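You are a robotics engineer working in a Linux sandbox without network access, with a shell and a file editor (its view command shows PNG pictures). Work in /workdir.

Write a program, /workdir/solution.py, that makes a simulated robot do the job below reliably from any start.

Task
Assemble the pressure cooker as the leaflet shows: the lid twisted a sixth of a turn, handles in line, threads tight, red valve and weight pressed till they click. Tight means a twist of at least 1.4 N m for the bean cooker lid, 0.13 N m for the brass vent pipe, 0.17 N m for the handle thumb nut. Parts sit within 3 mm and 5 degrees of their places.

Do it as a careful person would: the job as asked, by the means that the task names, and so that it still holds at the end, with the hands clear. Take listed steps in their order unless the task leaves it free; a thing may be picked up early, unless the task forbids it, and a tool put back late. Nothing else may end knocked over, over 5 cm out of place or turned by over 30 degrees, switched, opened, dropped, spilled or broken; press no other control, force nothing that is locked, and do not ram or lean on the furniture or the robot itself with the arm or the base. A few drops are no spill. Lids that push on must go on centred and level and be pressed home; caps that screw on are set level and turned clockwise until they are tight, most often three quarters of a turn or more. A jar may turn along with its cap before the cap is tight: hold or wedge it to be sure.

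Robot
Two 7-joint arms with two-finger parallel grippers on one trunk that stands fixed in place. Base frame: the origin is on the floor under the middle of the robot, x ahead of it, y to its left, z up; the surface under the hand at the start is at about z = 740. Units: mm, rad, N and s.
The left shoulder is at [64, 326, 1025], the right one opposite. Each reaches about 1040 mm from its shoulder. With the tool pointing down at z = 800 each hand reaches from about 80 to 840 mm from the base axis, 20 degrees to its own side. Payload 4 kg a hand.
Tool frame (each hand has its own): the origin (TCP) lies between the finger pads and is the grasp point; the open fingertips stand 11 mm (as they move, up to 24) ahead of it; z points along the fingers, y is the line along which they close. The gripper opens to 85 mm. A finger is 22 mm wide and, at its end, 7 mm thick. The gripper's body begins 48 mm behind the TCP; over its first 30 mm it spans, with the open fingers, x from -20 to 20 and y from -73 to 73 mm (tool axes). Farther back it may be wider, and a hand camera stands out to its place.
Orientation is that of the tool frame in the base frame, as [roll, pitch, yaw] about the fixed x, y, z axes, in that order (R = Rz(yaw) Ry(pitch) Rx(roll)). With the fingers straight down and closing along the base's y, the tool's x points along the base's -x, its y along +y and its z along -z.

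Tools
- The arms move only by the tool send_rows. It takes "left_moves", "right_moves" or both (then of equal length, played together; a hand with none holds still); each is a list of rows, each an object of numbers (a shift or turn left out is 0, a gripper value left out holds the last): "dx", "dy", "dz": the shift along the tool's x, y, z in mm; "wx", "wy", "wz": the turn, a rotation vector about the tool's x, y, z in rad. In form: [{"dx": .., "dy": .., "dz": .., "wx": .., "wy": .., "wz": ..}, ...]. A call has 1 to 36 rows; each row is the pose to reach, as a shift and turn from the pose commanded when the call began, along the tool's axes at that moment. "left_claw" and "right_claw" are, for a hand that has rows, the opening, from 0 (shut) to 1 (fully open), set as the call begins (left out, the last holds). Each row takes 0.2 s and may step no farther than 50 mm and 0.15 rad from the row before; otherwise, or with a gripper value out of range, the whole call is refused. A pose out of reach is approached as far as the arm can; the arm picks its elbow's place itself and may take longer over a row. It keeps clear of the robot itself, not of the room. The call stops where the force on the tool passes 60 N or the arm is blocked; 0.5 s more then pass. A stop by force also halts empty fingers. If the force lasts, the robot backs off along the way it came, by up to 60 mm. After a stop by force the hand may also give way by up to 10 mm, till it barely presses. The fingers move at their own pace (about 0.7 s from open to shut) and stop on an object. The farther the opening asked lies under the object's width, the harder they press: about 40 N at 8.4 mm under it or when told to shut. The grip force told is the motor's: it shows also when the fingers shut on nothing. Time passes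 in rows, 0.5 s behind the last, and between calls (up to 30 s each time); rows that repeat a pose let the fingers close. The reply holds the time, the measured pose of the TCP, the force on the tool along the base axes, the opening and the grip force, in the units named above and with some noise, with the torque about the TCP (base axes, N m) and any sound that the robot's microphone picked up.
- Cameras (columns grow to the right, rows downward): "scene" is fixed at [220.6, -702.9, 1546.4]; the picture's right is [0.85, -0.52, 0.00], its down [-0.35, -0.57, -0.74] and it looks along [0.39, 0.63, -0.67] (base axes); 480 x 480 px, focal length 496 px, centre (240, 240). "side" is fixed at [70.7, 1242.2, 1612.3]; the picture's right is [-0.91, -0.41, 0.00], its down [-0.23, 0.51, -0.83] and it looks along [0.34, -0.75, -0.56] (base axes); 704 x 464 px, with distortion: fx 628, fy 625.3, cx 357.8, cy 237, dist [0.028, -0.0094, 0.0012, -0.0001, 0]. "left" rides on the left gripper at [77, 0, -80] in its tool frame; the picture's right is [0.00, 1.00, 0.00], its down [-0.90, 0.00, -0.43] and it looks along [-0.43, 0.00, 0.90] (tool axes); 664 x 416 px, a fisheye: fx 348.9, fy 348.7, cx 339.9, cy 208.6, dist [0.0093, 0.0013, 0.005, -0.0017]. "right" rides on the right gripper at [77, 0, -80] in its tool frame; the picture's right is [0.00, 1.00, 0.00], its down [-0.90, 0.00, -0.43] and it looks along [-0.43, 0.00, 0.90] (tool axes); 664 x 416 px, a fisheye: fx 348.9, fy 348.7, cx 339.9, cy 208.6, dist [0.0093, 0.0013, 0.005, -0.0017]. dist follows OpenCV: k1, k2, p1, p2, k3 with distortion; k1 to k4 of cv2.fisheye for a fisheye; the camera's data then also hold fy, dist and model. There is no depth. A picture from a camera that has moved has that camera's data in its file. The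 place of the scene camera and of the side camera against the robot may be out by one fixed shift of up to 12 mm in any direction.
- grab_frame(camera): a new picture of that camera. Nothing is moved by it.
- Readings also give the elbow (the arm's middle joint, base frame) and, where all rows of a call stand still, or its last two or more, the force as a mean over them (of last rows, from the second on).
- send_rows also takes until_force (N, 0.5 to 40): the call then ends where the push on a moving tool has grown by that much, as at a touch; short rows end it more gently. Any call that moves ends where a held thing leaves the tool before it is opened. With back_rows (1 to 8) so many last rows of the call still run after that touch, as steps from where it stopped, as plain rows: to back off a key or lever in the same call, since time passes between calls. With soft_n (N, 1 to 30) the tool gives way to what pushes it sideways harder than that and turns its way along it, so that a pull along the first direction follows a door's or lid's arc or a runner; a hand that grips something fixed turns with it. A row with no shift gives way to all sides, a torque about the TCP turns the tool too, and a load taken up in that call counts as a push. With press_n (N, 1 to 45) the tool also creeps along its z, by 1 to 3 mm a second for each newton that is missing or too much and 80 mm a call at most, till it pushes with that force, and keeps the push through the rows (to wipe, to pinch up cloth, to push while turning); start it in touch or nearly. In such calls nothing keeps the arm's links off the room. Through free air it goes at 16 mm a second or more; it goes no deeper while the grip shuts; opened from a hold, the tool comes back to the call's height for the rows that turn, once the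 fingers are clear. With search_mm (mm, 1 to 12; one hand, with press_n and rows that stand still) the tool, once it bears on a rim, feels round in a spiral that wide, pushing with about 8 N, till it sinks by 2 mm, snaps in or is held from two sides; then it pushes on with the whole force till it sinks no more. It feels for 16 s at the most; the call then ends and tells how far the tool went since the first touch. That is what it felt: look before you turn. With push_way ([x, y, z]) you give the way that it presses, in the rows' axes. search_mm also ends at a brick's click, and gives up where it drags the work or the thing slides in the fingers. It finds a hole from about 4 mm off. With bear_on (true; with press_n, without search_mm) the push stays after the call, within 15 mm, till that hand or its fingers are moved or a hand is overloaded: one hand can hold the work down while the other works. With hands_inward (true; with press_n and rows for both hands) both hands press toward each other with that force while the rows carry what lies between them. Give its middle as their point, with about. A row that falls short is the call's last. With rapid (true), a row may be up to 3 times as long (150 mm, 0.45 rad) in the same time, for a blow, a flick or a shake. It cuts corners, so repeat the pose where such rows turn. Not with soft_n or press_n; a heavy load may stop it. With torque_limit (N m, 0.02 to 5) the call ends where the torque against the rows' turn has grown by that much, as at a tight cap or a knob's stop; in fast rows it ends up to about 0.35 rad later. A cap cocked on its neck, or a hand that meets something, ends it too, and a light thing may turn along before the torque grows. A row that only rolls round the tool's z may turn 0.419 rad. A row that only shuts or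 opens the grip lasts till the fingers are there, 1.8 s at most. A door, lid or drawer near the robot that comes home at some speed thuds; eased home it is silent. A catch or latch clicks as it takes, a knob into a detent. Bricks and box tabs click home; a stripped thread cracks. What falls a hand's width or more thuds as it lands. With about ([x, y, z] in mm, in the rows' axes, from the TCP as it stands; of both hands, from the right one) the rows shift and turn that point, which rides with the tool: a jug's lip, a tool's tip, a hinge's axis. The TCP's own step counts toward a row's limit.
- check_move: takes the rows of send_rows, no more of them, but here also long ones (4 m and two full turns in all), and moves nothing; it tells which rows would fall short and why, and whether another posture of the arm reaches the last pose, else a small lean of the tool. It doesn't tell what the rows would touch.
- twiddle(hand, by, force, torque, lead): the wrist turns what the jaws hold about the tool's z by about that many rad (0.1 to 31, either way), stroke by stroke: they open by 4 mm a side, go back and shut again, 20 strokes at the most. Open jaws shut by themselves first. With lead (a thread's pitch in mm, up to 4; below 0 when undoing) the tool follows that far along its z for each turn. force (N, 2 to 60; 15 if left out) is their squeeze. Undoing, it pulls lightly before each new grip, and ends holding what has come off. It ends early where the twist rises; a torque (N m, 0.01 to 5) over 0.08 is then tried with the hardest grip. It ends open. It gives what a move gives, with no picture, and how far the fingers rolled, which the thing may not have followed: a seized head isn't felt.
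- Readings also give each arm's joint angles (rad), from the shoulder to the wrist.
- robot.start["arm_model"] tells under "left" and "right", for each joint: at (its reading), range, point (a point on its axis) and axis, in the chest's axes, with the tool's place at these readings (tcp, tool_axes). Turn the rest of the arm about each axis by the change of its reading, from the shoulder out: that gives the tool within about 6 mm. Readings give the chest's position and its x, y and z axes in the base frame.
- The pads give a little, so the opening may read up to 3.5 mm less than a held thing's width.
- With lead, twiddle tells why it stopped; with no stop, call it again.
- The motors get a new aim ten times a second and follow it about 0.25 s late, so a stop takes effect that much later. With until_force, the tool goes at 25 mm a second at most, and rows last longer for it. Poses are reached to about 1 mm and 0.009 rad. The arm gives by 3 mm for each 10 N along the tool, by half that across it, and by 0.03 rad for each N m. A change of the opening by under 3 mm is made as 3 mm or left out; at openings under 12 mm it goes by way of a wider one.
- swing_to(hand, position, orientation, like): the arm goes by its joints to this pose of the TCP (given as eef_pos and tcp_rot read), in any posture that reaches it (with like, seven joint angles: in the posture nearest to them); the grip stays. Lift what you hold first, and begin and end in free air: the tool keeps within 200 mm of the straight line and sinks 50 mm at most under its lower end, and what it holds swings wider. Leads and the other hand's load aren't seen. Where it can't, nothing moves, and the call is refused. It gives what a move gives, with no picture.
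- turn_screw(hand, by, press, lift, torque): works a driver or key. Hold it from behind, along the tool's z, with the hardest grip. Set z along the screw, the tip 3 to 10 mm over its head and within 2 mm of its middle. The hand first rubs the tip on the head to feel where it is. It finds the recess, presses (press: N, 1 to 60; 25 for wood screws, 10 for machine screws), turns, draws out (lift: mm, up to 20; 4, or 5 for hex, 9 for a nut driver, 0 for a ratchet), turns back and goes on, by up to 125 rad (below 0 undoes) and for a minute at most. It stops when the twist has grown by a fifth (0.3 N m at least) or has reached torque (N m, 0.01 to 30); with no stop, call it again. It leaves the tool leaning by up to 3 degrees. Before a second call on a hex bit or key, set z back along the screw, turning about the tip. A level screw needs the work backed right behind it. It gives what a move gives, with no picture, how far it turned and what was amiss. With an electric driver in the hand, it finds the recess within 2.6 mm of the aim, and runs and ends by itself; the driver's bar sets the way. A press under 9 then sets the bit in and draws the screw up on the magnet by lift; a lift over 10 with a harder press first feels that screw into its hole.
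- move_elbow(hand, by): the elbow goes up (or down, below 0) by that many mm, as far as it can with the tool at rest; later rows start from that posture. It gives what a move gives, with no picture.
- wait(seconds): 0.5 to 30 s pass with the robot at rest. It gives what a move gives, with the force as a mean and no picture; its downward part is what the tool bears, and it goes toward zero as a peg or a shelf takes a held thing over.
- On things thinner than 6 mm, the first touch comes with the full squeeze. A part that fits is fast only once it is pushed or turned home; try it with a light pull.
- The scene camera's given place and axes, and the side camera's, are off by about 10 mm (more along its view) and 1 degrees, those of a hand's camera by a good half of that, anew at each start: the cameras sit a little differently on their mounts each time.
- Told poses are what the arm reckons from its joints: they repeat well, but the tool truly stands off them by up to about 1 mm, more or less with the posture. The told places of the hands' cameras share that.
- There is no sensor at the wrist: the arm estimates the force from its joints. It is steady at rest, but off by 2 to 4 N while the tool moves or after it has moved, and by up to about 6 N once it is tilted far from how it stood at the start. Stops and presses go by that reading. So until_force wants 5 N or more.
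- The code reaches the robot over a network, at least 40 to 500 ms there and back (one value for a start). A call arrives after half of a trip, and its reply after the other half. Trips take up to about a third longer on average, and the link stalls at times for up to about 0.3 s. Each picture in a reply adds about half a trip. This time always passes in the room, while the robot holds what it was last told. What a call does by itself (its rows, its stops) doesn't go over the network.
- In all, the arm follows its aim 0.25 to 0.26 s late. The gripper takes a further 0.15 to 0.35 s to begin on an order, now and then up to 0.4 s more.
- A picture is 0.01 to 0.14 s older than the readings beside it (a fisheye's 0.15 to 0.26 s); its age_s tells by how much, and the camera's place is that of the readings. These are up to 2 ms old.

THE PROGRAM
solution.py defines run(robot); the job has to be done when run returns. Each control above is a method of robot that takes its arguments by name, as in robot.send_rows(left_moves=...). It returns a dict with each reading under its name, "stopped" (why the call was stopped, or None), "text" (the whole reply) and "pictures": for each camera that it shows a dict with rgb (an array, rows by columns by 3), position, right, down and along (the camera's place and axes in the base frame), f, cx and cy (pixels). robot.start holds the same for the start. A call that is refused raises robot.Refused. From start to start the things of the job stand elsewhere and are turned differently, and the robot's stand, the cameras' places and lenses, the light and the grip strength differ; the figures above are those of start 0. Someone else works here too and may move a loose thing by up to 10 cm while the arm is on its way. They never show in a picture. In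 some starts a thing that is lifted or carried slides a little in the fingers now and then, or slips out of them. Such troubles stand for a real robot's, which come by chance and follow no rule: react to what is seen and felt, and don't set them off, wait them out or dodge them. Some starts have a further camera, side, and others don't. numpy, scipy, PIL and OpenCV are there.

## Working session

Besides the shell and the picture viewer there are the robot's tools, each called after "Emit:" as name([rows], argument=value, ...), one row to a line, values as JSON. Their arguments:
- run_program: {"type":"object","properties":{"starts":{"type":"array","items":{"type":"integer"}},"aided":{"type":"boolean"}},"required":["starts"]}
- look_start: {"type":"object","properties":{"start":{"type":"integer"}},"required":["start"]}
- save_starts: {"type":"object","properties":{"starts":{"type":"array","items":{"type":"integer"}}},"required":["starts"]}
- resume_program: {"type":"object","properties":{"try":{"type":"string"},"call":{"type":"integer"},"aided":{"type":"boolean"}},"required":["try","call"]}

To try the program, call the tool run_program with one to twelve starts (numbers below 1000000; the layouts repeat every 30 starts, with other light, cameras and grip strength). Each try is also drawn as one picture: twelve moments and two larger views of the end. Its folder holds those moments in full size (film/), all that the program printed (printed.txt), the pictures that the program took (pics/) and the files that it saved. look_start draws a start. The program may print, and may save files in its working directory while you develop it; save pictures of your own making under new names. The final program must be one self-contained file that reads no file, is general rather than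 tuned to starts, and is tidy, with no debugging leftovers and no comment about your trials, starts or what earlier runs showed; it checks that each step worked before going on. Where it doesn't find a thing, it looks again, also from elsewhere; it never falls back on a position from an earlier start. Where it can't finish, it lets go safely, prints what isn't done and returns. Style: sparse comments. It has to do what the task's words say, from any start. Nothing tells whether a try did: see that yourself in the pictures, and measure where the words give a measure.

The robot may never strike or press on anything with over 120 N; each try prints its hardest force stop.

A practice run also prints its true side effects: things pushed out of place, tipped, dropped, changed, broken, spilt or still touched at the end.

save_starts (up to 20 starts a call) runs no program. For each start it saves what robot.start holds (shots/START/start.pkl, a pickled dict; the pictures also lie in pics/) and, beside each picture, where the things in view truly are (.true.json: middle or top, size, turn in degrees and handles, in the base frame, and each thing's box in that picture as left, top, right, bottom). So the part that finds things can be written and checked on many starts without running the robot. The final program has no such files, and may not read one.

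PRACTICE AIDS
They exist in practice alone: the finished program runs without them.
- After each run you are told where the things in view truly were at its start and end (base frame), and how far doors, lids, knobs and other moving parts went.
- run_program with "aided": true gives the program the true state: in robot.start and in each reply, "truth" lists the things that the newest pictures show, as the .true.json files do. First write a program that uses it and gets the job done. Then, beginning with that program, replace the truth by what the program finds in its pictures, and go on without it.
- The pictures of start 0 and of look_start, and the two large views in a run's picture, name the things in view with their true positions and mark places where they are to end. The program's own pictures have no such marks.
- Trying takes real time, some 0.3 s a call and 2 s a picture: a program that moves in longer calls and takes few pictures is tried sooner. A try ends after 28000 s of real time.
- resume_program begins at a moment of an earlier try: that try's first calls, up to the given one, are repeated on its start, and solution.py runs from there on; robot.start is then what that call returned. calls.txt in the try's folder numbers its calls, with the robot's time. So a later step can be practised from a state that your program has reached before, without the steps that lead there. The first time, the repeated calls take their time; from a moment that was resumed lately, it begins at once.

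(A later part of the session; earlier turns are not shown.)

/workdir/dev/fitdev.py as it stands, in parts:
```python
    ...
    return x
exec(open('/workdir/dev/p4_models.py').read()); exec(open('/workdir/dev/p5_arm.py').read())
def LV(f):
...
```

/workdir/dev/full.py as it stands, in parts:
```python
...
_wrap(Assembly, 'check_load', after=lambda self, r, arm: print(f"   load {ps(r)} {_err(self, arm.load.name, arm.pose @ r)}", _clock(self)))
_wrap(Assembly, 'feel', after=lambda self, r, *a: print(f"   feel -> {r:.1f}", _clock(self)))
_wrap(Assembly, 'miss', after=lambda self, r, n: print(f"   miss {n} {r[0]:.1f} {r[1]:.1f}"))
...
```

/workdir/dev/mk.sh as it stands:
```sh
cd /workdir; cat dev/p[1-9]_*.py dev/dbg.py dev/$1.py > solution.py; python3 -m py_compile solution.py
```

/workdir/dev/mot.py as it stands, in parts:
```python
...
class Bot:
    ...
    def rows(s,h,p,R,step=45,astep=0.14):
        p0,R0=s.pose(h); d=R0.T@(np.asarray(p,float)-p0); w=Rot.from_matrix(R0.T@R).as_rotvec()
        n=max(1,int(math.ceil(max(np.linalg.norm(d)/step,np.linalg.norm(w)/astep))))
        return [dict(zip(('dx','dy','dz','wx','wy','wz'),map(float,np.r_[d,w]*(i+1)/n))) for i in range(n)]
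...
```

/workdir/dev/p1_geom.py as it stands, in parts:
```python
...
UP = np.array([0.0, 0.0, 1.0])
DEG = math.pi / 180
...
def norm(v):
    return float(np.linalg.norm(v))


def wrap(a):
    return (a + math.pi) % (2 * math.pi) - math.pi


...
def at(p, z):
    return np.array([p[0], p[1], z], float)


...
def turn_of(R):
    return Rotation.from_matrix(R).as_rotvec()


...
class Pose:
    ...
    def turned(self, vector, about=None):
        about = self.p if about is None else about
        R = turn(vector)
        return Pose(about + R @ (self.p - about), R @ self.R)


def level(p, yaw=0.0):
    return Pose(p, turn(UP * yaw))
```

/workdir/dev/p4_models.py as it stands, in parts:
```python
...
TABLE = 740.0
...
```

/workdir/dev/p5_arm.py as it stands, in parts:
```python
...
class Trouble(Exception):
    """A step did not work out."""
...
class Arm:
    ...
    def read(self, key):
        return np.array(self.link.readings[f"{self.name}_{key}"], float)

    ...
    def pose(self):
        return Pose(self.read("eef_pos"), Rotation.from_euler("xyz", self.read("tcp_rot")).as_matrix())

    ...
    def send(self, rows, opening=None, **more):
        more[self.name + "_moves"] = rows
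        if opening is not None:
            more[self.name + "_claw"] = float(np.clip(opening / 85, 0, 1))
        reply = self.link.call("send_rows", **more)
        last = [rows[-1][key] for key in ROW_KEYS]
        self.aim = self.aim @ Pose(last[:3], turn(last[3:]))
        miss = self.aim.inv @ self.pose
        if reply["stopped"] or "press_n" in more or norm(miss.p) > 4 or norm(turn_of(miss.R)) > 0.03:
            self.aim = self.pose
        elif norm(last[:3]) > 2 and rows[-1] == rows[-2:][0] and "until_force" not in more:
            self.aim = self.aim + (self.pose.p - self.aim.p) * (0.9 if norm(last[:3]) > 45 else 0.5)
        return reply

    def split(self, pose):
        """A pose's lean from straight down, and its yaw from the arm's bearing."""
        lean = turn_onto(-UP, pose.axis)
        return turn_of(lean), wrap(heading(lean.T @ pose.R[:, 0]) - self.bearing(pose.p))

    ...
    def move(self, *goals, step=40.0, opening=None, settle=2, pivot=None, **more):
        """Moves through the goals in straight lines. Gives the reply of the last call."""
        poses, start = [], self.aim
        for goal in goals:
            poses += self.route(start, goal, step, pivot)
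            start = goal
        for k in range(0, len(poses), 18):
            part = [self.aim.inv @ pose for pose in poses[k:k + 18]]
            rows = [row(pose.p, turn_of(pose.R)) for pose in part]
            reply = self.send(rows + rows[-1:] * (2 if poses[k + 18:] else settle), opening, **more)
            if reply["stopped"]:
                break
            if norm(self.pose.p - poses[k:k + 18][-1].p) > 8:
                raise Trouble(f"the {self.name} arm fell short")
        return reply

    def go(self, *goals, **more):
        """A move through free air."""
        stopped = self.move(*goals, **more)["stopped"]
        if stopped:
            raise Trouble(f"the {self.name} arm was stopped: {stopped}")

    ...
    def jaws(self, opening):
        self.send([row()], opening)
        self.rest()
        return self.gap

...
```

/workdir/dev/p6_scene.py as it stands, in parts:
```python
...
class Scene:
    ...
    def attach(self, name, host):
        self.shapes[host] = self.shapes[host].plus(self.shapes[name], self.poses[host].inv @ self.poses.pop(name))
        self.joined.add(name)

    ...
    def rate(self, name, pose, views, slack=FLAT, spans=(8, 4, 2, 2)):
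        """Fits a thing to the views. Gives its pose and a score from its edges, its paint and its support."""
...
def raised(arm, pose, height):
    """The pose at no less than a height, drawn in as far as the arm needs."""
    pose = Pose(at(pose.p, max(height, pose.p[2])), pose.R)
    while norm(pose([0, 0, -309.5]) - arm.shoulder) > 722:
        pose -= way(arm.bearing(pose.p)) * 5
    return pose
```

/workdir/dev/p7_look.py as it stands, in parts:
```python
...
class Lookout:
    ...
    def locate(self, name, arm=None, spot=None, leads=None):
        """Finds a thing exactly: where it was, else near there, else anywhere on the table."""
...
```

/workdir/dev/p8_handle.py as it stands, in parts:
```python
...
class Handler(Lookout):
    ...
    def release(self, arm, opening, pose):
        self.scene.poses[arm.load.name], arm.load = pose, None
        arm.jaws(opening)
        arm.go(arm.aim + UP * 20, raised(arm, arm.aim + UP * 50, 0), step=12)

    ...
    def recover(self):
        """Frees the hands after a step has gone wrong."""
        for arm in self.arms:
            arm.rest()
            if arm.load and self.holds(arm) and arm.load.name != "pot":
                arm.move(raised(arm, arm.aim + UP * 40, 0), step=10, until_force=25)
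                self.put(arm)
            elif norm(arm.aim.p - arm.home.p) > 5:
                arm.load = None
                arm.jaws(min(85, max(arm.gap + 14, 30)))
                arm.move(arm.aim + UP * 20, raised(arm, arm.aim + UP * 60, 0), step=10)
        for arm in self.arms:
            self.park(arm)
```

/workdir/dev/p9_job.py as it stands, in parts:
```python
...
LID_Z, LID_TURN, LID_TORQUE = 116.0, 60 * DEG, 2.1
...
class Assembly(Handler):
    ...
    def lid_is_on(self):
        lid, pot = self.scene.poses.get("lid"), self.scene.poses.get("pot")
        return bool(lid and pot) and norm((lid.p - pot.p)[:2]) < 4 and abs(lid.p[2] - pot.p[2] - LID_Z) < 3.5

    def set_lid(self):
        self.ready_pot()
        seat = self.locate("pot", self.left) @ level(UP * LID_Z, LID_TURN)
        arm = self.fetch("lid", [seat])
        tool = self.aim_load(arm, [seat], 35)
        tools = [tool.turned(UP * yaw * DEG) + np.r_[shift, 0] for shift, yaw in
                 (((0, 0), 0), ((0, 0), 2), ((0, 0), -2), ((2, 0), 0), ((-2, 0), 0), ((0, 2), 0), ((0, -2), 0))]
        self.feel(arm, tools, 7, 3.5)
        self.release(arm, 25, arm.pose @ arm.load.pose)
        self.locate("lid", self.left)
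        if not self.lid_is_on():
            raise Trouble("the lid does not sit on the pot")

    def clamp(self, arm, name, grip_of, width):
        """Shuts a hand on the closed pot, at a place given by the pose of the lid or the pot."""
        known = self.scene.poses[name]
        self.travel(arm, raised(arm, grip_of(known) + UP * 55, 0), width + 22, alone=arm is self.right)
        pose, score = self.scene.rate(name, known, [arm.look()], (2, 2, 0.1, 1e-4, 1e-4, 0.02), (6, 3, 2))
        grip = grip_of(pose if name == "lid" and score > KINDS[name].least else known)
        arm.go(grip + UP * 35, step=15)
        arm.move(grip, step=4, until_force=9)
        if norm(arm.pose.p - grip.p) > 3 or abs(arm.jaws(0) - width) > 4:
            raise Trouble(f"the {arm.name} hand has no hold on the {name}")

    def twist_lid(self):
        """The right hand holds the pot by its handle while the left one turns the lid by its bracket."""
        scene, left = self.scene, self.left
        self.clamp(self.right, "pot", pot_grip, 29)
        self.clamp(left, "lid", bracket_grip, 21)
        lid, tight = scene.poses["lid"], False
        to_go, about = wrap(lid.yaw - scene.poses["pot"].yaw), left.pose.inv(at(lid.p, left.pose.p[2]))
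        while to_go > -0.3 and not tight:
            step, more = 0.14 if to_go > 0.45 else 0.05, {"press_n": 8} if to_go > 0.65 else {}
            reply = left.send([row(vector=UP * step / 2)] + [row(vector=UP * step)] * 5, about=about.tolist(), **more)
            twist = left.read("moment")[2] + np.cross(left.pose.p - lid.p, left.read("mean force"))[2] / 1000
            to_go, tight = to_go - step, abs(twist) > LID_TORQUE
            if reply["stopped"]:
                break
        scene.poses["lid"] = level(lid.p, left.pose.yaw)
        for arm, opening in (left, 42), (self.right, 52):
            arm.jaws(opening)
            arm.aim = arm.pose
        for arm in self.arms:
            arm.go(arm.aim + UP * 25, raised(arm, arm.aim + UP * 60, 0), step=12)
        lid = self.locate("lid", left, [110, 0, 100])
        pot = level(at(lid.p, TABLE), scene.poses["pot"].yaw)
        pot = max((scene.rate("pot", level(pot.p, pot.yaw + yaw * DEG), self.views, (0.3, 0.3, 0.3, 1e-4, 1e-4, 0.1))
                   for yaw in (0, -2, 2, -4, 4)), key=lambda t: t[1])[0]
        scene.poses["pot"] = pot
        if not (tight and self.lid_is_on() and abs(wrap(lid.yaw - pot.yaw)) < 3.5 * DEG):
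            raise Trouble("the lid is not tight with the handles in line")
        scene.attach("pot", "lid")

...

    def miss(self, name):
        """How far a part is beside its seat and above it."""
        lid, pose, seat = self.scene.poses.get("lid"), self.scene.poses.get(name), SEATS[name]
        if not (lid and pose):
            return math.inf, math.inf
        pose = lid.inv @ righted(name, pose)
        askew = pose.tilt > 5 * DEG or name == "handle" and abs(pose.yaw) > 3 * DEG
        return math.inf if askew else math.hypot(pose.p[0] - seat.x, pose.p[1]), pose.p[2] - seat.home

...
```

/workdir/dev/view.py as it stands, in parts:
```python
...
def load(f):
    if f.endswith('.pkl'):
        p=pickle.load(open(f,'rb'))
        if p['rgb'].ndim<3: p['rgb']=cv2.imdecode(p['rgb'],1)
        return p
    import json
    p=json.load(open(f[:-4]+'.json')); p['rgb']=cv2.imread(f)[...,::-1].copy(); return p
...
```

```bash
cd /workdir/dev && python3 - <<'E'
s=open('p5_arm.py').read()
old=s[s.index("        miss = self.aim.inv @ self.pose\n"):s.index("    def split(self")]
new='''        if reply["stopped"] or "press_n" in more or "about" in more:
            self.aim = self.pose
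        elif norm(last[:3]) > 2 and rows[-1] == rows[-2:][0] and "until_force" not in more:
            shift, twist = self.pose.p - self.aim.p, turn_of(self.pose.R @ self.aim.R.T)
            self.aim = (self.aim + shift * (0.9 if norm(last[:3]) > 45 or norm(shift) > 3 else 0.5)).turned(twist / 2)
        return reply

'''
s=s.replace(old,new)
s=s.replace('''            if norm(self.pose.p - poses[k:k + 18][-1].p) > 8:
''','''            if norm(self.pose.p - poses[k:k + 18][-1].p) > 10 + 0.03 * norm(part[-1].p):
''')
open('p5_arm.py','w').write(s)
s=open('p9_job.py').read()
old=s[s.index("        self.release(arm, 25, arm.pose @ arm.load.pose)\n"):s.index("    def clamp(self")]
new='''        self.release(arm, 25, arm.pose @ arm.load.pose)

    def view_closed_pot(self):
        """Finds the lid, and the pot under it by its handle. Gives the angle from the one to the other."""
        scene, pot = self.scene, self.scene.poses["pot"]
        lid = self.locate("lid", self.left, [70, -40 * math.sin(scene.poses["lid"].yaw - pot.yaw), 115])
        if abs(lid.p[2] - TABLE - LID_Z) < 3.5:
            poses = [level(at(lid.p, TABLE), pot.yaw + yaw * DEG) for yaw in (0, -2, 2, -4, 4)]
            slack = (0.3, 0.3, 0.3, 1e-4, 1e-4, 0.1)
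            scene.poses["pot"] = max((scene.rate("pot", pose, self.views, slack) for pose in poses), key=lambda t: t[1])[0]
        if not self.lid_is_on():
            raise Trouble("the lid does not sit on the pot")
        return wrap(lid.yaw - scene.poses["pot"].yaw)

'''
s=s.replace(old,new)
old=s[s.index("        for arm, opening in (left, 42)"):s.index("    def miss(self")]
new='''        left.jaws(42)
        self.right.jaws(52)
        for arm in self.arms:
            arm.go(arm.aim + UP * 25, raised(arm, arm.aim + UP * 60, 0), step=12)
        return tight

    def close(self):
        if not self.lid_is_on():
            self.set_lid()
        self.view_closed_pot()
        if not (self.twist_lid() and abs(self.view_closed_pot()) < 3.5 * DEG):
            raise Trouble("the lid is not tight with the handles in line")
        self.scene.attach("pot", "lid")

'''
s=s.replace(old,new)
s=s.replace('''lid, tight = scene.poses["lid"], False''','''lid, tight = scene.poses["lid"], False''')
s=s.replace('''        scene.poses["lid"] = level(lid.p, left.pose.yaw)
''','''        scene.poses["lid"] = level(lid.p, scene.poses["pot"].yaw + max(to_go, 0))
''')
open('p9_job.py','w').write(s)
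s=open('p8_handle.py').read()
s=s.replace('''                arm.load = None
                arm.jaws(min(85''','''                if arm.load:
                    lost = arm.pose @ arm.load.pose
                    self.scene.poses[arm.load.name], arm.load = level(at(lost.p, TABLE), lost.yaw), None
                arm.jaws(min(85''')
open('p8_handle.py','w').write(s)
E
sed -i "s/^_wrap(Assembly, 'feel'/_wrap(Assembly, 'view_closed_pot', after=lambda self, r: print(f'   closed {r\/DEG:.1f} pot', _err(self, 'pot', self.scene.poses['pot'])))\n&/" full.py
sh mk.sh full && echo ok
```

```text
ok
```

Emit:
run_program(starts=[4,7], aided=true)

```text
start 4: the program ran to its end; ended at 1531 s after 765 calls; force stops 0; side effects: none; picture: runs/041_start4/film.png
truly, at the start (base frame, mm): bean cooker pot middle [600.0, -32.0, 801.0], turned -90.0 degrees; cooker sealing ring middle [707.0, -404.0, 745.0], turned -65.0 degrees; cooker lid handle middle [424.0, 100.0, 749.0], turned -85.0 degrees; valve washer middle [459.0, -220.0, 759.0], turned -93.0 degrees; bean cooker lid middle [651.0, 401.0, 773.0], turned 27.0 degrees; handle thumb nut middle [411.0, -102.0, 746.0], turned -78.0 degrees; red safety valve middle [736.0, -146.0, 750.0], turned -131.0 degrees; brass vent pipe middle [586.0, -402.0, 749.0], turned 163.0 degrees; valve weight middle [401.0, -39.0, 756.0], turned -8.0 degrees; valve board middle [455.0, -275.0, 753.0], turned -93.0 degrees
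truly, at the end (base frame, mm): bean cooker pot middle [595.0, -28.0, 801.0], turned -105.0 degrees; cooker sealing ring middle [614.0, 42.0, 862.0], turned -37.0 degrees; cooker lid handle middle [575.0, -105.0, 900.0], turned -105.0 degrees; valve washer middle [459.0, -220.0, 759.0], turned -93.0 degrees; bean cooker lid middle [606.0, 13.0, 888.0], turned -105.0 degrees; handle thumb nut middle [594.0, -32.0, 915.0], turned -131.0 degrees; red safety valve middle [555.0, 241.0, 750.0], turned -75.0 degrees; brass vent pipe middle [586.0, -402.0, 750.0], turned 163.0 degrees; valve weight middle [401.0, -39.0, 756.0], turned -8.0 degrees; valve board middle [455.0, -275.0, 753.0], turned -93.0 degrees
[627.4,91.2,932.1] F[-1.1,-1.0,-0.8] M[0.11,-0.15,-0.1] g17.2/44.1 stopped in row 7 (left hand): FORCE; 
  #744 1495.6 send l  p[626.5,90.4,936.7] F[-1.6,-0.1,-1.3] M[0.11,-0.23,-0.12] g17.2/43.7 
  #745 1496.9 send l  p[627.5,90.4,944.2] F[-2.7,-0.2,-1.1] M[0.09,-0.35,-0.08] g17.2/43.6 
  #746 1498.1 send l  p[627.6,90.5,940.3] F[-2.0,0.3,-1.0] M[-0.02,-0.33,-0.1] g17.2/44.3 
  #747 1499.3 send l  p[628.6,90.3,935.5] F[-2.2,0.6,-0.1] M[-0.06,-0.21,0.01] g17.2/43.7 
  #748 1501.3 send l {'until_force': 6} p[628.6,90.2,932.1] F[-2.0,0.4,-0.6] M[0.1,-0.28,0.0] g17.2/43.8 stopped in row 7 (left hand): FORCE; 
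  #749 1502.5 send l  p[628.5,90.5,937.5] F[-2.7,1.2,-1.6] M[-0.08,-0.41,0.06] g17.2/43.7 
  #750 1503.8 send l  p[629.7,91.4,944.3] F[-2.1,-1.2,-1.8] M[0.11,-0.35,-0.02] g17.2/44.2 
  #751 1505.1 send l  p[629.7,91.2,940.1] F[-1.8,-0.8,-1.5] M[0.21,-0.21,-0.01] g17.2/43.7 
  #752 1506.3 send l  p[629.9,91.2,935.3] F[-0.9,-0.4,-1.7] M[0.12,-0.07,-0.02] g17.2/43.8 
  #753 1508.3 send l {'until_force': 6} p[630.3,91.2,932.6] F[-0.9,-0.5,-0.8] M[0.19,-0.03,-0.05] g17.2/44.0 stopped in row 7 (left hand): FORCE; 
  #754 1509.5 send l  p[630.1,91.3,936.9] F[-1.0,0.6,-2.4] M[-0.02,-0.09,-0.23] g17.2/43.7 
Setback: the valve did not go on.
== recover  [#754 t1509.5]
  #755 1510.5 send l  p[630.1,91.3,936.9] F[-1.0,0.6,-2.4] M[-0.03,-0.08,-0.23] g17.2/44.2 
  #756 1513.2 send l {'until_force': 25} p[629.5,90.4,977.2] F[-0.1,-2.4,-1.1] M[0.4,-0.09,-0.13] g17.2/44.2 
== put left [#756 t1513.2]
  #757 1516.7 send l  p[554.0,239.4,811.0] F[-1.2,0.4,-2.5] M[-0.04,-0.21,-0.12] g17.2/44.0 
  #758 1518.3 send l  p[555.7,239.9,790.5] F[-0.5,-1.1,-1.1] M[0.11,-0.06,-0.06] g17.2/43.7 
  #759 1521.0 send l {'until_force': 5} p[555.4,240.2,776.8] F[-0.7,0.2,-2.4] M[0.03,-0.13,-0.02] g17.2/43.9 stopped in row 9 (left hand): FORCE; 
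  #760 1522.4 send l {'left_claw': 0.37} p[555.4,240.1,776.8] F[-0.6,0.3,-2.7] M[0.02,-0.13,-0.03] g31.3/0.2 
  #761 1523.5 send l  p[555.4,240.1,776.8] F[-0.7,0.2,-2.8] M[0.04,-0.13,-0.02] g31.3/0.0 
  #762 1525.5 send l  p[555.1,240.0,827.0] F[0.9,1.4,-2.7] M[-0.2,0.2,-0.07] g31.3/0.1 
  #763 1526.5 send r  p[430.1,-460.0,1079.9] F[0.6,0.6,-3.7] M[-0.14,-0.12,0.23] g31.3/0.1 
  #764 1529.6 send l  p[429.3,458.8,1081.1] F[1.3,1.5,-1.5] M[-0.2,0.28,0.02] g31.3/0.0 
  #765 1530.9 swin l  p[430.1,460.1,1080.0] F[0.0,0.8,-1.3] M[-0.06,-0.15,-0.03] g31.3/0.0 
Not done: the valve, the washer, the pipe, the weight, taking the hands away.
cpu 58 calls 765

start 7: the program ran to its end; ended at 1267 s after 523 calls; force stops 0; side effects: none; picture: runs/041_start7/film.png
truly, at the start (base frame, mm): bean cooker pot middle [621.0, 5.0, 801.0], turned -93.0 degrees; cooker sealing ring middle [642.0, -308.0, 745.0], turned -88.0 degrees; cooker lid handle middle [426.0, 226.0, 749.0], turned -87.0 degrees; valve washer middle [465.0, -145.0, 759.0], turned -90.0 degrees; bean cooker lid middle [615.0, 388.0, 773.0], turned 165.0 degrees; handle thumb nut middle [418.0, -344.0, 751.0], turned 5.0 degrees; red safety valve middle [464.0, -25.0, 750.0], turned 119.0 degrees; brass vent pipe middle [540.0, -347.0, 748.0], turned 128.0 degrees; valve weight middle [696.0, -383.0, 766.0], turned -62.0 degrees; valve board middle [465.0, -200.0, 753.0], turned -90.0 degrees
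truly, at the end (base frame, mm): bean cooker pot middle [552.0, 49.0, 801.0], turned -91.0 degrees; cooker sealing ring middle [554.0, 120.0, 862.0], turned -44.0 degrees; cooker lid handle middle [552.0, -30.0, 900.0], turned -91.0 degrees; valve washer middle [465.0, -145.0, 759.0], turned -90.0 degrees; bean cooker lid middle [553.0, 92.0, 888.0], turned -91.0 degrees; handle thumb nut middle [552.0, 46.0, 915.0], turned 24.0 degrees; red safety valve middle [554.0, 176.0, 897.0], turned 44.0 degrees; brass vent pipe middle [435.0, -458.0, 749.0], turned -120.0 degrees; valve weight middle [541.0, -480.0, 756.0], turned -80.0 degrees; valve board middle [465.0, -200.0, 753.0], turned -90.0 degrees
.39} p[554.2,175.3,967.1] F[-1.3,-1.6,-0.4] M[0.01,-0.21,-0.04] g33.7/0.0 
  #505 look left
  #506 1238.3 send l  p[554.2,175.1,946.6] F[-0.1,0.0,1.2] M[-0.13,-0.13,0.08] g33.7/0.1 
  #507 1240.7 send l {'until_force': 9} p[554.5,175.3,921.8] F[-0.1,0.0,0.6] M[0.02,-0.1,0.13] g33.7/0.0 
  #508 1242.0 send l {'left_claw': 0.0} p[554.8,175.1,922.2] F[-0.3,-0.8,1.1] M[0.15,-0.15,0.12] g18.0/33.8 
  #509 1243.1 send l  p[554.8,175.1,922.2] F[0.0,-0.8,1.2] M[0.15,-0.15,0.13] g18.0/34.0 
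   grip valve left [554.1 174.9 921.8] yaw -14.8 tilt 180.0 w17.5 o33.5 final True gap 18.0 held [-0.8  0.  34.2] yaw 75.1 tilt 179.8 [#509 t1243.1]
== press left [#509 t1243.1]
  #510 1244.9 send l {'press_n': 12,'push_way': [-9.409975084407352e-07,3.528762943789588e-07,0.9999999999994947]} p[554.7,175.2,922.0] F[-3.9,0.6,12.3] M[0.15,-0.06,0.13] g18.0/34.0 
  #511 1246.8 send l {'press_n': 20,'push_way': [-0.006999942833473391,0.0015926138966497055,0.9999742318586534]} p[554.7,175.2,922.0] F[-6.1,1.5,20.6] M[0.17,0.02,0.12] g18.0/33.7 
  #512 1248.7 send l {'press_n': 30,'push_way': [-0.008999878500492076,0.001592588414479101,0.9999582320522786]} p[554.7,175.2,922.0] F[-9.0,2.6,30.2] M[0.19,0.07,0.13] g18.0/33.9 
  #513 1250.6 send l {'press_n': 42,'push_way': [-0.011999712002073592,0.0015925382468528863,0.9999267326828499]} p[555.0,175.0,919.5] F[-9.9,3.2,41.1] M[0.28,0.14,0.1] g18.0/34.4 
  #514 1252.7 send l {'left_claw': 0.39} p[554.9,175.1,919.6] F[-0.8,-0.7,0.0] M[0.22,-0.16,0.07] g33.7/0.1 
  #515 1253.8 send l  p[554.9,175.0,919.7] F[-0.8,-0.6,0.0] M[0.22,-0.15,0.09] g33.7/0.0 
  #516 1255.8 send l  p[554.9,174.9,944.0] F[0.0,-0.2,-0.5] M[-0.16,-0.12,0.04] g33.7/0.0 
Setback: the left arm fell short.
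== recover  [#516 t1255.8]
  #517 1256.9 send l  p[554.8,174.9,943.8] F[0.0,-0.2,-0.5] M[-0.16,-0.11,0.03] g33.7/0.0 
  #518 1258.2 send l {'left_claw': 0.56} p[554.8,174.9,943.9] F[0.0,-0.2,-0.5] M[-0.15,-0.11,0.03] g47.6/0.1 
  #519 1259.3 send l  p[554.8,174.9,943.9] F[0.0,-0.2,-0.5] M[-0.16,-0.12,0.04] g47.6/0.0 
  #520 1261.5 send l  p[555.2,175.6,1004.6] F[-0.5,-0.1,-1.3] M[-0.01,-0.21,-0.17] g47.6/0.0 
  #521 1262.6 send r  p[430.0,-460.1,1079.9] F[-0.2,-0.7,-0.4] M[-0.08,0.03,0.14] g85.2/0.0 
  #522 1265.7 send l  p[430.3,459.5,1079.2] F[-1.5,-1.6,0.0] M[0.28,-0.29,0.1] g47.6/0.1 
  #523 1266.9 swin l  p[430.1,460.0,1080.3] F[-0.9,-1.2,-0.6] M[0.09,-0.24,0.02] g47.6/0.1 
Not done: the valve, the washer, the pipe, the weight, taking the hands away.
cpu 66 calls 523
```

```bash
cd /workdir; grep -v '^  #' runs/041_start4/printed.txt | sed -n '16,200p' | cut -c1-170 | head -90
```

```text
== place_pot  [#52 t112.9]
   plan_pot [601.8  38.5 740. ] yaw -90.0 tilt 0.0 []
== seal  [#52 t112.9]
   examine ring: [ 707.4 -404.8  739.6] yaw -0.0 tilt 0.0 err [ 0.4 -0.8 -0.4] 65.0 [#58 t127.5]
   grip ring right [ 626.8 -358.3  766.5] yaw 60.0 tilt 180.0 w10 o26 final True gap 9.9 held [ 0.4 93.  26.5] yaw 59.9 tilt 179.6 [#65 t142.1]
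   examine pot: [600.3  39.2 739.6] yaw -90.1 tilt 0.0 err [ 0.3 -0.3  0.1] -0.1 [#72 t157.0]
   load [-1.7 92.6 26.5] yaw 59.9 tilt 179.6 err [ 0.3 -0.9  0.2] 66.7 [#75 t164.8]
   examine pot: [600.5  39.5 740. ] yaw -90.1 tilt 0.0 err [ 0.5 -0.   0.5] -0.1 [#88 t186.6]
== close  [#88 t186.6]
== set_lid  [#88 t186.6]
   examine pot: [600.1  39.2 741.1] yaw -90.0 tilt 0.0 err [ 0.1 -0.3  1.6] 0.0 [#97 t207.8]
   examine lid: [625.5 387.7 740.8] yaw 27.2 tilt 0.0 err [ 0.4 -0.1  0.8] 0.2 [#103 t220.6]
   grip lid left [625.5 387.7 808.4] yaw 12.2 tilt 180.0 w7.2 o23.2 final True gap 7.1 held [-0.4  0.  67.4] yaw -15.3 tilt 179.8 [#109 t233.7]
   load [-0.4  0.1 67. ] yaw -15.0 tilt 179.7 err [ 0.  -1.1  0.9] -0.0 [#112 t240.2]
   feel -> 0.8 [#116 t247.0]
   examine lid: [600.   39.5 857.5] yaw -29.7 tilt 0.0 err [-0.9 -1.   0.5] 0.3 [#125 t264.7]
   closed 60.4 pot err [-0.  -0.9  0.7] -0.1
== twist_lid  [#125 t264.7]
   examine lid: [595.3  41.4 856.1] yaw -89.3 tilt 0.0 err [-0.2 -0.6  1.1] -0.3 [#168 t350.6]
   closed 0.3 pot err [-0.2 -0.8  0.8] 0.3
== mount handle [#168 t350.6]
   miss handle inf -150.8
== insert handle [#168 t350.6]
   examine handle: [417.6 175.3 740.3] yaw -85.1 tilt 0.0 err [ 0.3 -0.9  0.3] -0.1 [#174 t363.7]
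   grip handle left [420.2 145.4 766.5] yaw -85.1 tilt 180.0 w29.8 o45.8 final True gap 29.9 held [-30.   -0.   26.2] yaw -0.1 tilt 179.6 [#180 t374.7]
   examine lid: [595.2  41.7 856.1] yaw -89.4 tilt 0.0 err [-0.3 -0.3  1.1] -0.4 [#187 t389.4]
   load [-29.9  -0.   25.6] yaw 0.1 tilt 179.5 err [ 0.1 -0.9  1.1] -0.4 [#190 t397.2]
   feel -> 0.6 [#195 t408.5]
   examine lid: [595.1  41.6 856.3] yaw -89.4 tilt 0.0 err [-0.4 -0.3  1.3] -0.4 [#204 t424.4]
   miss handle 0.4 0.0
== mount nut [#204 t424.4]
   miss nut 196.7 -169.1
== insert nut [#204 t424.4]
   examine nut: [ 411.4 -102.9  739.1] yaw -1.4 tilt 0.0 err [ 0.4 -0.9 -1. ] [#213 t447.8]
   grip nut right [ 411.4 -102.9  765.6] yaw 73.6 tilt 180.0 w24.4 o40.4 final True gap 24.4 held [-0.   0.  26.9] yaw 75.1 tilt 179.9 [#220 t462.0]
   examine lid: [595.6  41.3 854.8] yaw -89.3 tilt 0.0 err [ 0.1 -0.7 -0.2] -0.3 [#227 t476.1]
   load [-0.  -0.  25.5] yaw 75.1 tilt 179.9 err [ 0.6 -1.2 -0.1] [#229 t481.8]
   feel -> 7.2 [#233 t488.2]
== screw right [#233 t488.2]
   examine lid: NONE leads ['[614.3  40.1 854.6] yaw -105.2 tilt 0.0'] guess [595.6  41.3 854.8] yaw -89.3 tilt 0.0 true c[606.0, 13.0, 888.0] s[272.0, 214.0, 66.0] yaw -
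   examine lid: [614.6  40.3 854.7] yaw -105.3 tilt 0.0 err [ 1.  -0.7 -0.3] -0.3 [#251 t699.9]
   miss nut 0.6 0.4
== mount valve [#251 t699.9]
   miss valve 264.2 -146.3
== insert valve [#251 t699.9]
   examine valve: [ 736.2 -147.1  739.6] yaw 109.7 tilt 0.0 err [ 0.2 -1.1 -0.3] [#257 t714.1]
   grip valve right [ 729.4 -149.6  774.3] yaw 19.7 tilt 160.0 w17.5 o33.5 final True gap 17.9 held [-5.2 -0.  35.2] yaw -90.2 tilt 159.9 [#263 t726.9]
   examine lid: [614.7  40.  855.4] yaw -105.2 tilt 0.0 err [ 1.2 -1.   0.4] -0.2 [#271 t744.4]
   load [-4.3  0.  32.7] yaw -90.2 tilt 159.9 err [ 1.8 -0.8  1.4] [#273 t750.7]
Setback: the valve did not go on.
== recover  [#363 t878.1]
== put right [#366 t882.8]
== mount valve [#374 t901.0]
   miss valve 196.0 -146.8
== insert valve [#374 t901.0]
   examine valve: [432.6 119.8 740.4] yaw 50.6 tilt 0.0 err [ 0.6 -0.2  0.5] [#381 t916.8]
   grip valve left [432.6 119.8 774.3] yaw -69.4 tilt 180.0 w17.5 o33.5 final True gap 17.9 held [ 0.1  0.  34.2] yaw -120.2 tilt 179.8 [#388 t931.2]
   examine lid: [613.7  40.  856.4] yaw -105.2 tilt 0.0 err [ 0.2 -1.   1.4] -0.2 [#395 t945.4]
   load [ 0.1  0.  33.9] yaw -120.2 tilt 179.8 err [ 0.  -0.9  1.1] [#397 t951.0]
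Setback: the valve did not go on.
== recover  [#487 t1076.7]
== put left [#489 t1080.4]
== mount valve [#498 t1097.1]
   miss valve 150.9 -147.9
== insert valve [#498 t1097.1]
   examine valve: [554.9 225.5 740.7] yaw 21.6 tilt 0.0 err [-0.1 -0.5  0.8] [#505 t1113.5]
   grip valve left [554.9 225.5 774.6] yaw -8.4 tilt 180.0 w17.5 o33.5 final True gap 17.7 held [-0.3  0.  33.9] yaw -30.1 tilt 179.9 [#511 t1125.2]
Setback: the left arm was stopped: stopped in row 7 (left hand): the held thing left the tool; the commanded pose is now the measured one.
== recover  [#512 t1127.0]
== mount valve [#519 t1138.3]
   miss valve 151.0 -147.9
== insert valve [#519 t1138.3]
   examine valve: [555.  224.9 740.4] yaw 20.8 tilt 0.0 err [ 0.  -1.1  0.5] [#526 t1154.7]
   grip valve left [555.  224.9 774.3] yaw -9.2 tilt 180.0 w17.5 o33.5 final True gap 17.2 held [-0.7  0.  34.1] yaw -29.9 tilt 179.9 [#532 t1166.4]
   examine lid: [613.9  40.  856.3] yaw -105.2 tilt 0.0 err [ 0.4 -1.   1.3] -0.2 [#539 t1181.1]
   load [-0.7  0.  34. ] yaw -29.9 tilt 179.9 err [ 0.2 -1.   1.2] [#541 t1186.8]
Setback: the valve did not go on.
== recover  [#631 t1312.9]
== put left [#633 t1316.6]
== mount valve [#642 t1334.0]
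   miss valve 150.9 -147.8
== insert valve [#642 t1334.0]
   examine valve: [555.3 224.9 740.4] yaw 46.5 tilt 0.0 err [ 0.3 -0.1  0.5] [#649 t1350.3]
   grip valve left [555.3 224.9 774.3] yaw -13.5 tilt 180.0 w17.5 o33.5 final True gap 17.9 held [ 0.1  0.  33.9] yaw -60.3 tilt 179.9 [#655 t1362.2]
   examine lid: [614.   39.8 856.4] yaw -105.3 tilt 0.0 err [ 0.5 -1.2  1.4] -0.3 [#662 t1377.5]
   load [ 0.1 -0.  36.3] yaw -60.3 tilt 179.8 err [ 0.4 -1.1  1.2] [#664 t1383.3]
Setback: the valve did not go on.
== recover  [#754 t1509.5]
== put left [#756 t1513.2]
Not done: the valve, the washer, the pipe, the weight, taking the hands away.
```

```bash
cd /workdir && grep -v '^  #' runs/041_start7/printed.txt | cut -c1-170 | head -150
```

```text
== survey  [#0 t0.0]
== sweep  [#14 t28.7]
   examine lid: [644.  379.2 741. ] yaw 164.5 tilt 0.0 err [ 1.  -1.3  1. ] -0.5 [#38 t74.7]
   examine ring: [ 641.7 -308.3  740.3] yaw -0.0 tilt 0.0 err [-0.3 -0.3  0.3] 88.0 [#46 t95.5]
   pot: [625.9  74.8 741.5] yaw -93.5 tilt 0.0 err [ 1.1 -1.6  2. ] -0.5
   lid: [644.  379.2 741. ] yaw 164.5 tilt 0.0 err [ 1.  -1.3  1. ] -0.5
   ring: [ 641.7 -308.3  740.3] yaw -0.0 tilt 0.0 err [-0.3 -0.3  0.3] 88.0
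   board: [ 464.8 -200.5  740.2] yaw -90.0 tilt 0.0 err [-0.2 -0.5  0.2] 0.0
   handle: [422.2 301.7 741.7] yaw -87.1 tilt 0.0 err [ 0.2 -0.6  1.7] -0.1
   weight: [ 696.3 -382.9  750.2] yaw 39.2 tilt 0.0 err [0.3 0.1 0.2]
   valve: [463.6 -25.6 740.6] yaw -0.6 tilt 0.0 err [-0.4 -0.6  0.7]
   pipe: [ 549.4 -361.6  754.3] yaw -51.4 tilt 106.8 err [ 3.2 -2.7  4.3]
   washer: [ 464.5 -145.6  759.1] yaw -103.1 tilt 0.0 err [-0.5 -0.6  1.5]
   nut: [ 420.2 -343.8  746.1] yaw -153.7 tilt 25.2 err [-0.1 -0.8  0.4]
== place_pot  [#46 t95.5]
   plan_pot [573.9 100.8 740. ] yaw -93.5 tilt 0.0 []
   examine pot: [625.5  75.3 740.6] yaw -93.3 tilt 0.0 err [ 0.7 -1.1  1.1] -0.3 [#55 t128.2]
   grip pot left [546.9 126.9 854. ] yaw 56.7 tilt 180.0 w15 o31 final False gap 15.1 held [  1.4  94.  115.1] yaw 149.7 tilt 179.2 [#61 t139.1]
   examine pot: [574.4 102.9 740.4] yaw -92.0 tilt 0.0 err [-0.1 -0.6  0.9] -0.0 [#71 t159.5]
   plan_pot [561.4 115.9 740. ] yaw -92.0 tilt 0.0 []
   examine pot: [574.3 103.  740.2] yaw -92.0 tilt 0.0 err [-0.2 -0.4  0.7] 0.0 [#77 t171.0]
   grip pot left [510.2 171.8 853.7] yaw 43.0 tilt 180.0 w15 o31 final False gap 15.6 held [ -0.4  94.  114.5] yaw 135.2 tilt 179.2 [#83 t181.8]
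   examine pot: [561.1 115.9 740.5] yaw -92.0 tilt 0.0 err [-0.4 -0.6  1. ] 0.0 [#93 t200.5]
   plan_pot [561.1 115.9 740. ] yaw -92.0 tilt 0.0 []
== seal  [#93 t200.5]
== shift weight [#93 t200.5]
   examine weight: [ 696.1 -382.6  749.8] yaw -102.1 tilt 0.0 err [ 0.1  0.4 -0.2] [#102 t224.0]
   grip weight right [ 691.2 -381.6  785. ] yaw -12.1 tilt 180.0 w31.6 o47.6 final False gap 31.6 held [ 4.7  0.  35.2] yaw 90.2 tilt 179.9 [#108 t238.7]
== put right [#109 t240.8]
== shift pipe [#115 t252.8]
   examine pipe: [ 549.1 -361.5  753.2] yaw -53.5 tilt 106.3 err [ 2.9 -2.6  3.2] [#121 t268.2]
   grip pipe right [ 541.  -359.3  772.8] yaw -51.7 tilt 165.6 w19 o35 final False gap 19.6 held [ 6.4 -0.  20.8] yaw 41.4 tilt 73.1 [#128 t285.4]
== put right [#129 t287.4]
   examine ring: [ 642.7 -307.9  740.3] yaw 0.0 tilt 0.0 err [-0.3  0.1  0.3] 88.0 [#142 t315.9]
   grip ring right [ 562.2 -354.4  767.2] yaw -60.0 tilt 180.0 w10 o26 final True gap 10.4 held [ -0.7 -93.   26.9] yaw -59.9 tilt 179.8 [#148 t326.5]
   examine pot: [561.2 116.6 740.2] yaw -91.9 tilt 0.0 err [-0.3  0.1  0.7] 0.1 [#155 t341.9]
   load [ -0.3 -92.8  26.9] yaw -59.9 tilt 179.7 err [0.4 0.2 0.1] 88.3 [#158 t349.3]
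   examine pot: [561.2 116.7 740.2] yaw -91.9 tilt 0.0 err [-0.3  0.2  0.7] 0.1 [#171 t372.8]
== close  [#171 t372.8]
== set_lid  [#171 t372.8]
   examine pot: [561.5 116.1 740.5] yaw -92.0 tilt 0.0 err [-0.  -0.3  1. ] 0.0 [#181 t397.0]
   examine lid: [644.2 379.  740.7] yaw 164.4 tilt 0.0 err [ 1.2 -1.4  0.7] -0.6 [#187 t409.9]
   grip lid left [644.2 379.  808.3] yaw 29.4 tilt 180.0 w7.2 o23.2 final True gap 7.1 held [-0.2  0.  67.6] yaw -135.0 tilt 179.9 [#193 t423.6]
   load [-0.1  0.1 67.1] yaw -134.9 tilt 179.7 err [-0.1 -0.2  1.2] -0.9 [#197 t434.3]
   feel -> 1.5 [#201 t441.4]
   examine lid: [561.4 116.8 857.4] yaw -31.4 tilt 0.1 err [-0.  -0.6  0.4] 0.6 [#210 t458.7]
   closed 60.3 pot err [-0.2 -0.5  0.8] 0.3
== twist_lid  [#210 t458.7]
   examine lid: [553.1 118.5 856.2] yaw -89.8 tilt 0.0 err [ 0.1 -0.5  1.2] 0.2 [#253 t544.4]
   closed 0.1 pot err [ 0.2 -0.9  0.6] 0.0
== mount handle [#253 t544.4]
   miss handle 289.6 -150.2
== insert handle [#253 t544.4]
   examine handle: [421.8 302.3 739.9] yaw -86.9 tilt 0.0 err [-0.2 -0.1 -0.1] 0.1 [#259 t558.1]
   grip handle left [423.4 272.3 766.1] yaw -86.9 tilt 180.0 w29.8 o45.8 final True gap 29.9 held [-30.2  -0.   26.6] yaw 0.1 tilt 179.8 [#265 t569.3]
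   examine lid: [553.4 119.2 855.9] yaw -89.9 tilt 0.0 err [0.4 0.2 0.9] 0.1 [#272 t584.3]
   load [-30.1  -0.1  25.4] yaw 0.1 tilt 179.5 err [-0.3 -0.5  1.3] 0.1 [#275 t592.3]
   feel -> 1.2 [#280 t603.2]
   examine lid: [553.2 118.8 856.1] yaw -89.9 tilt 0.0 err [ 0.2 -0.2  1.1] 0.1 [#289 t619.6]
   miss handle 0.5 -0.4
== mount nut [#289 t619.6]
   miss nut inf -163.5
== insert nut [#289 t619.6]
   examine nut: [ 420.2 -343.2  745.2] yaw -101.6 tilt 26.4 err [-0.2 -0.3 -0.5] [#297 t640.1]
   grip nut right [ 413.3 -346.4  768.6] yaw 25.1 tilt 180.0 w24.4 o40.4 final False gap 24.8 held [ 7.6  0.  23.6] yaw 126.5 tilt 153.2 [#303 t653.8]
== put right [#304 t655.9]
   examine nut: [ 585.6 -375.   739.9] yaw 38.4 tilt 0.0 err [-0.4  0.  -0.2] [#316 t682.3]
   grip nut right [ 585.6 -375.   766.4] yaw -6.6 tilt 180.0 w24.4 o40.4 final True gap 24.8 held [-0.1  0.  26.2] yaw -45.1 tilt 179.6 [#322 t694.7]
   examine lid: [553.1 119.5 855.6] yaw -89.6 tilt 0.0 err [0.1 0.5 0.6] 0.4 [#330 t712.0]
   load [-0.1  0.  26. ] yaw -45.1 tilt 179.6 err [-0.2  0.3  0.5] [#332 t718.3]
   feel -> 6.3 [#336 t725.3]
== screw right [#336 t725.3]
   examine lid: [552.8 120.6 855.6] yaw -90.6 tilt 0.0 err [-0.7 -0.4  0.6] 0.4 [#348 t927.0]
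   miss nut 0.4 -0.1
== mount valve [#348 t927.0]
   miss valve 220.4 -146.4
== insert valve [#348 t927.0]
   examine valve: [463.9 -25.7 740.6] yaw -1.2 tilt 0.0 err [-0.1 -0.7  0.7] [#359 t957.1]
   grip valve left [460.1 -32.  775.2] yaw 58.8 tilt 160.0 w17.5 o33.5 final True gap 18.0 held [-5.2  0.  35. ] yaw 61.5 tilt 160.1 [#365 t968.9]
   examine lid: [553.1 119.6 856.6] yaw -90.5 tilt 0.0 err [-0.4 -1.4  1.6] 0.5 [#372 t984.0]
   load [-5.3 -0.  35.2] yaw 61.5 tilt 160.1 err [-0.7 -0.7  1.1] [#374 t990.9]
   feel -> 4.9 [#403 t1033.6]
== press left [#403 t1033.6]
Setback: the left arm fell short.
== recover  [#408 t1042.3]
== mount valve [#415 t1053.7]
   miss valve 0.0 0.0
   examine valve: [554.  175.1 887.9] yaw -88.8 tilt 0.0 err [ 0.  -0.9  1. ] [#422 t1069.8]
   grip valve left [554.  175.1 921.8] yaw -13.8 tilt 180.0 w17.5 o33.5 final True gap 18.0 held [ 0.1  0.  33.9] yaw 74.9 tilt 179.9 [#428 t1082.7]
== press left [#428 t1082.7]
Setback: the left arm fell short.
== recover  [#435 t1095.8]
== mount valve [#442 t1106.9]
   miss valve 0.0 0.0
   examine valve: [554.3 175.  888.1] yaw -90.6 tilt 0.0 err [ 0.3 -1.   1.2] [#449 t1122.8]
   grip valve left [554.3 175.  921.9] yaw -15.6 tilt 180.0 w17.5 o33.5 final True gap 18.0 held [-0.2  0.  34.7] yaw 75.0 tilt 179.8 [#455 t1135.8]
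== press left [#455 t1135.8]
Setback: the left arm fell short.
== recover  [#462 t1148.7]
== mount valve [#469 t1159.9]
   miss valve 0.0 0.0
   examine valve: [554.2 175.4 887.9] yaw -91.3 tilt 0.0 err [ 0.2 -0.6  1. ] [#476 t1176.0]
   grip valve left [554.2 175.4 921.8] yaw -16.3 tilt 180.0 w17.5 o33.5 final True gap 18.0 held [-0.   0.  34.1] yaw 74.8 tilt 179.9 [#482 t1189.3]
== press left [#482 t1189.3]
Setback: the left arm fell short.
== recover  [#489 t1202.3]
== mount valve [#496 t1213.6]
   miss valve 0.0 0.0
   examine valve: [554.1 174.9 888. ] yaw -89.8 tilt 0.0 err [ 0.1 -1.1  1.1] [#503 t1229.8]
   grip valve left [554.1 174.9 921.8] yaw -14.8 tilt 180.0 w17.5 o33.5 final True gap 18.0 held [-0.8  0.  34.2] yaw 75.1 tilt 179.8 [#509 t1243.1]
== press left [#509 t1243.1]
Setback: the left arm fell short.
== recover  [#516 t1255.8]
Not done: the valve, the washer, the pipe, the weight, taking the hands away.
cpu 66 calls 523
```

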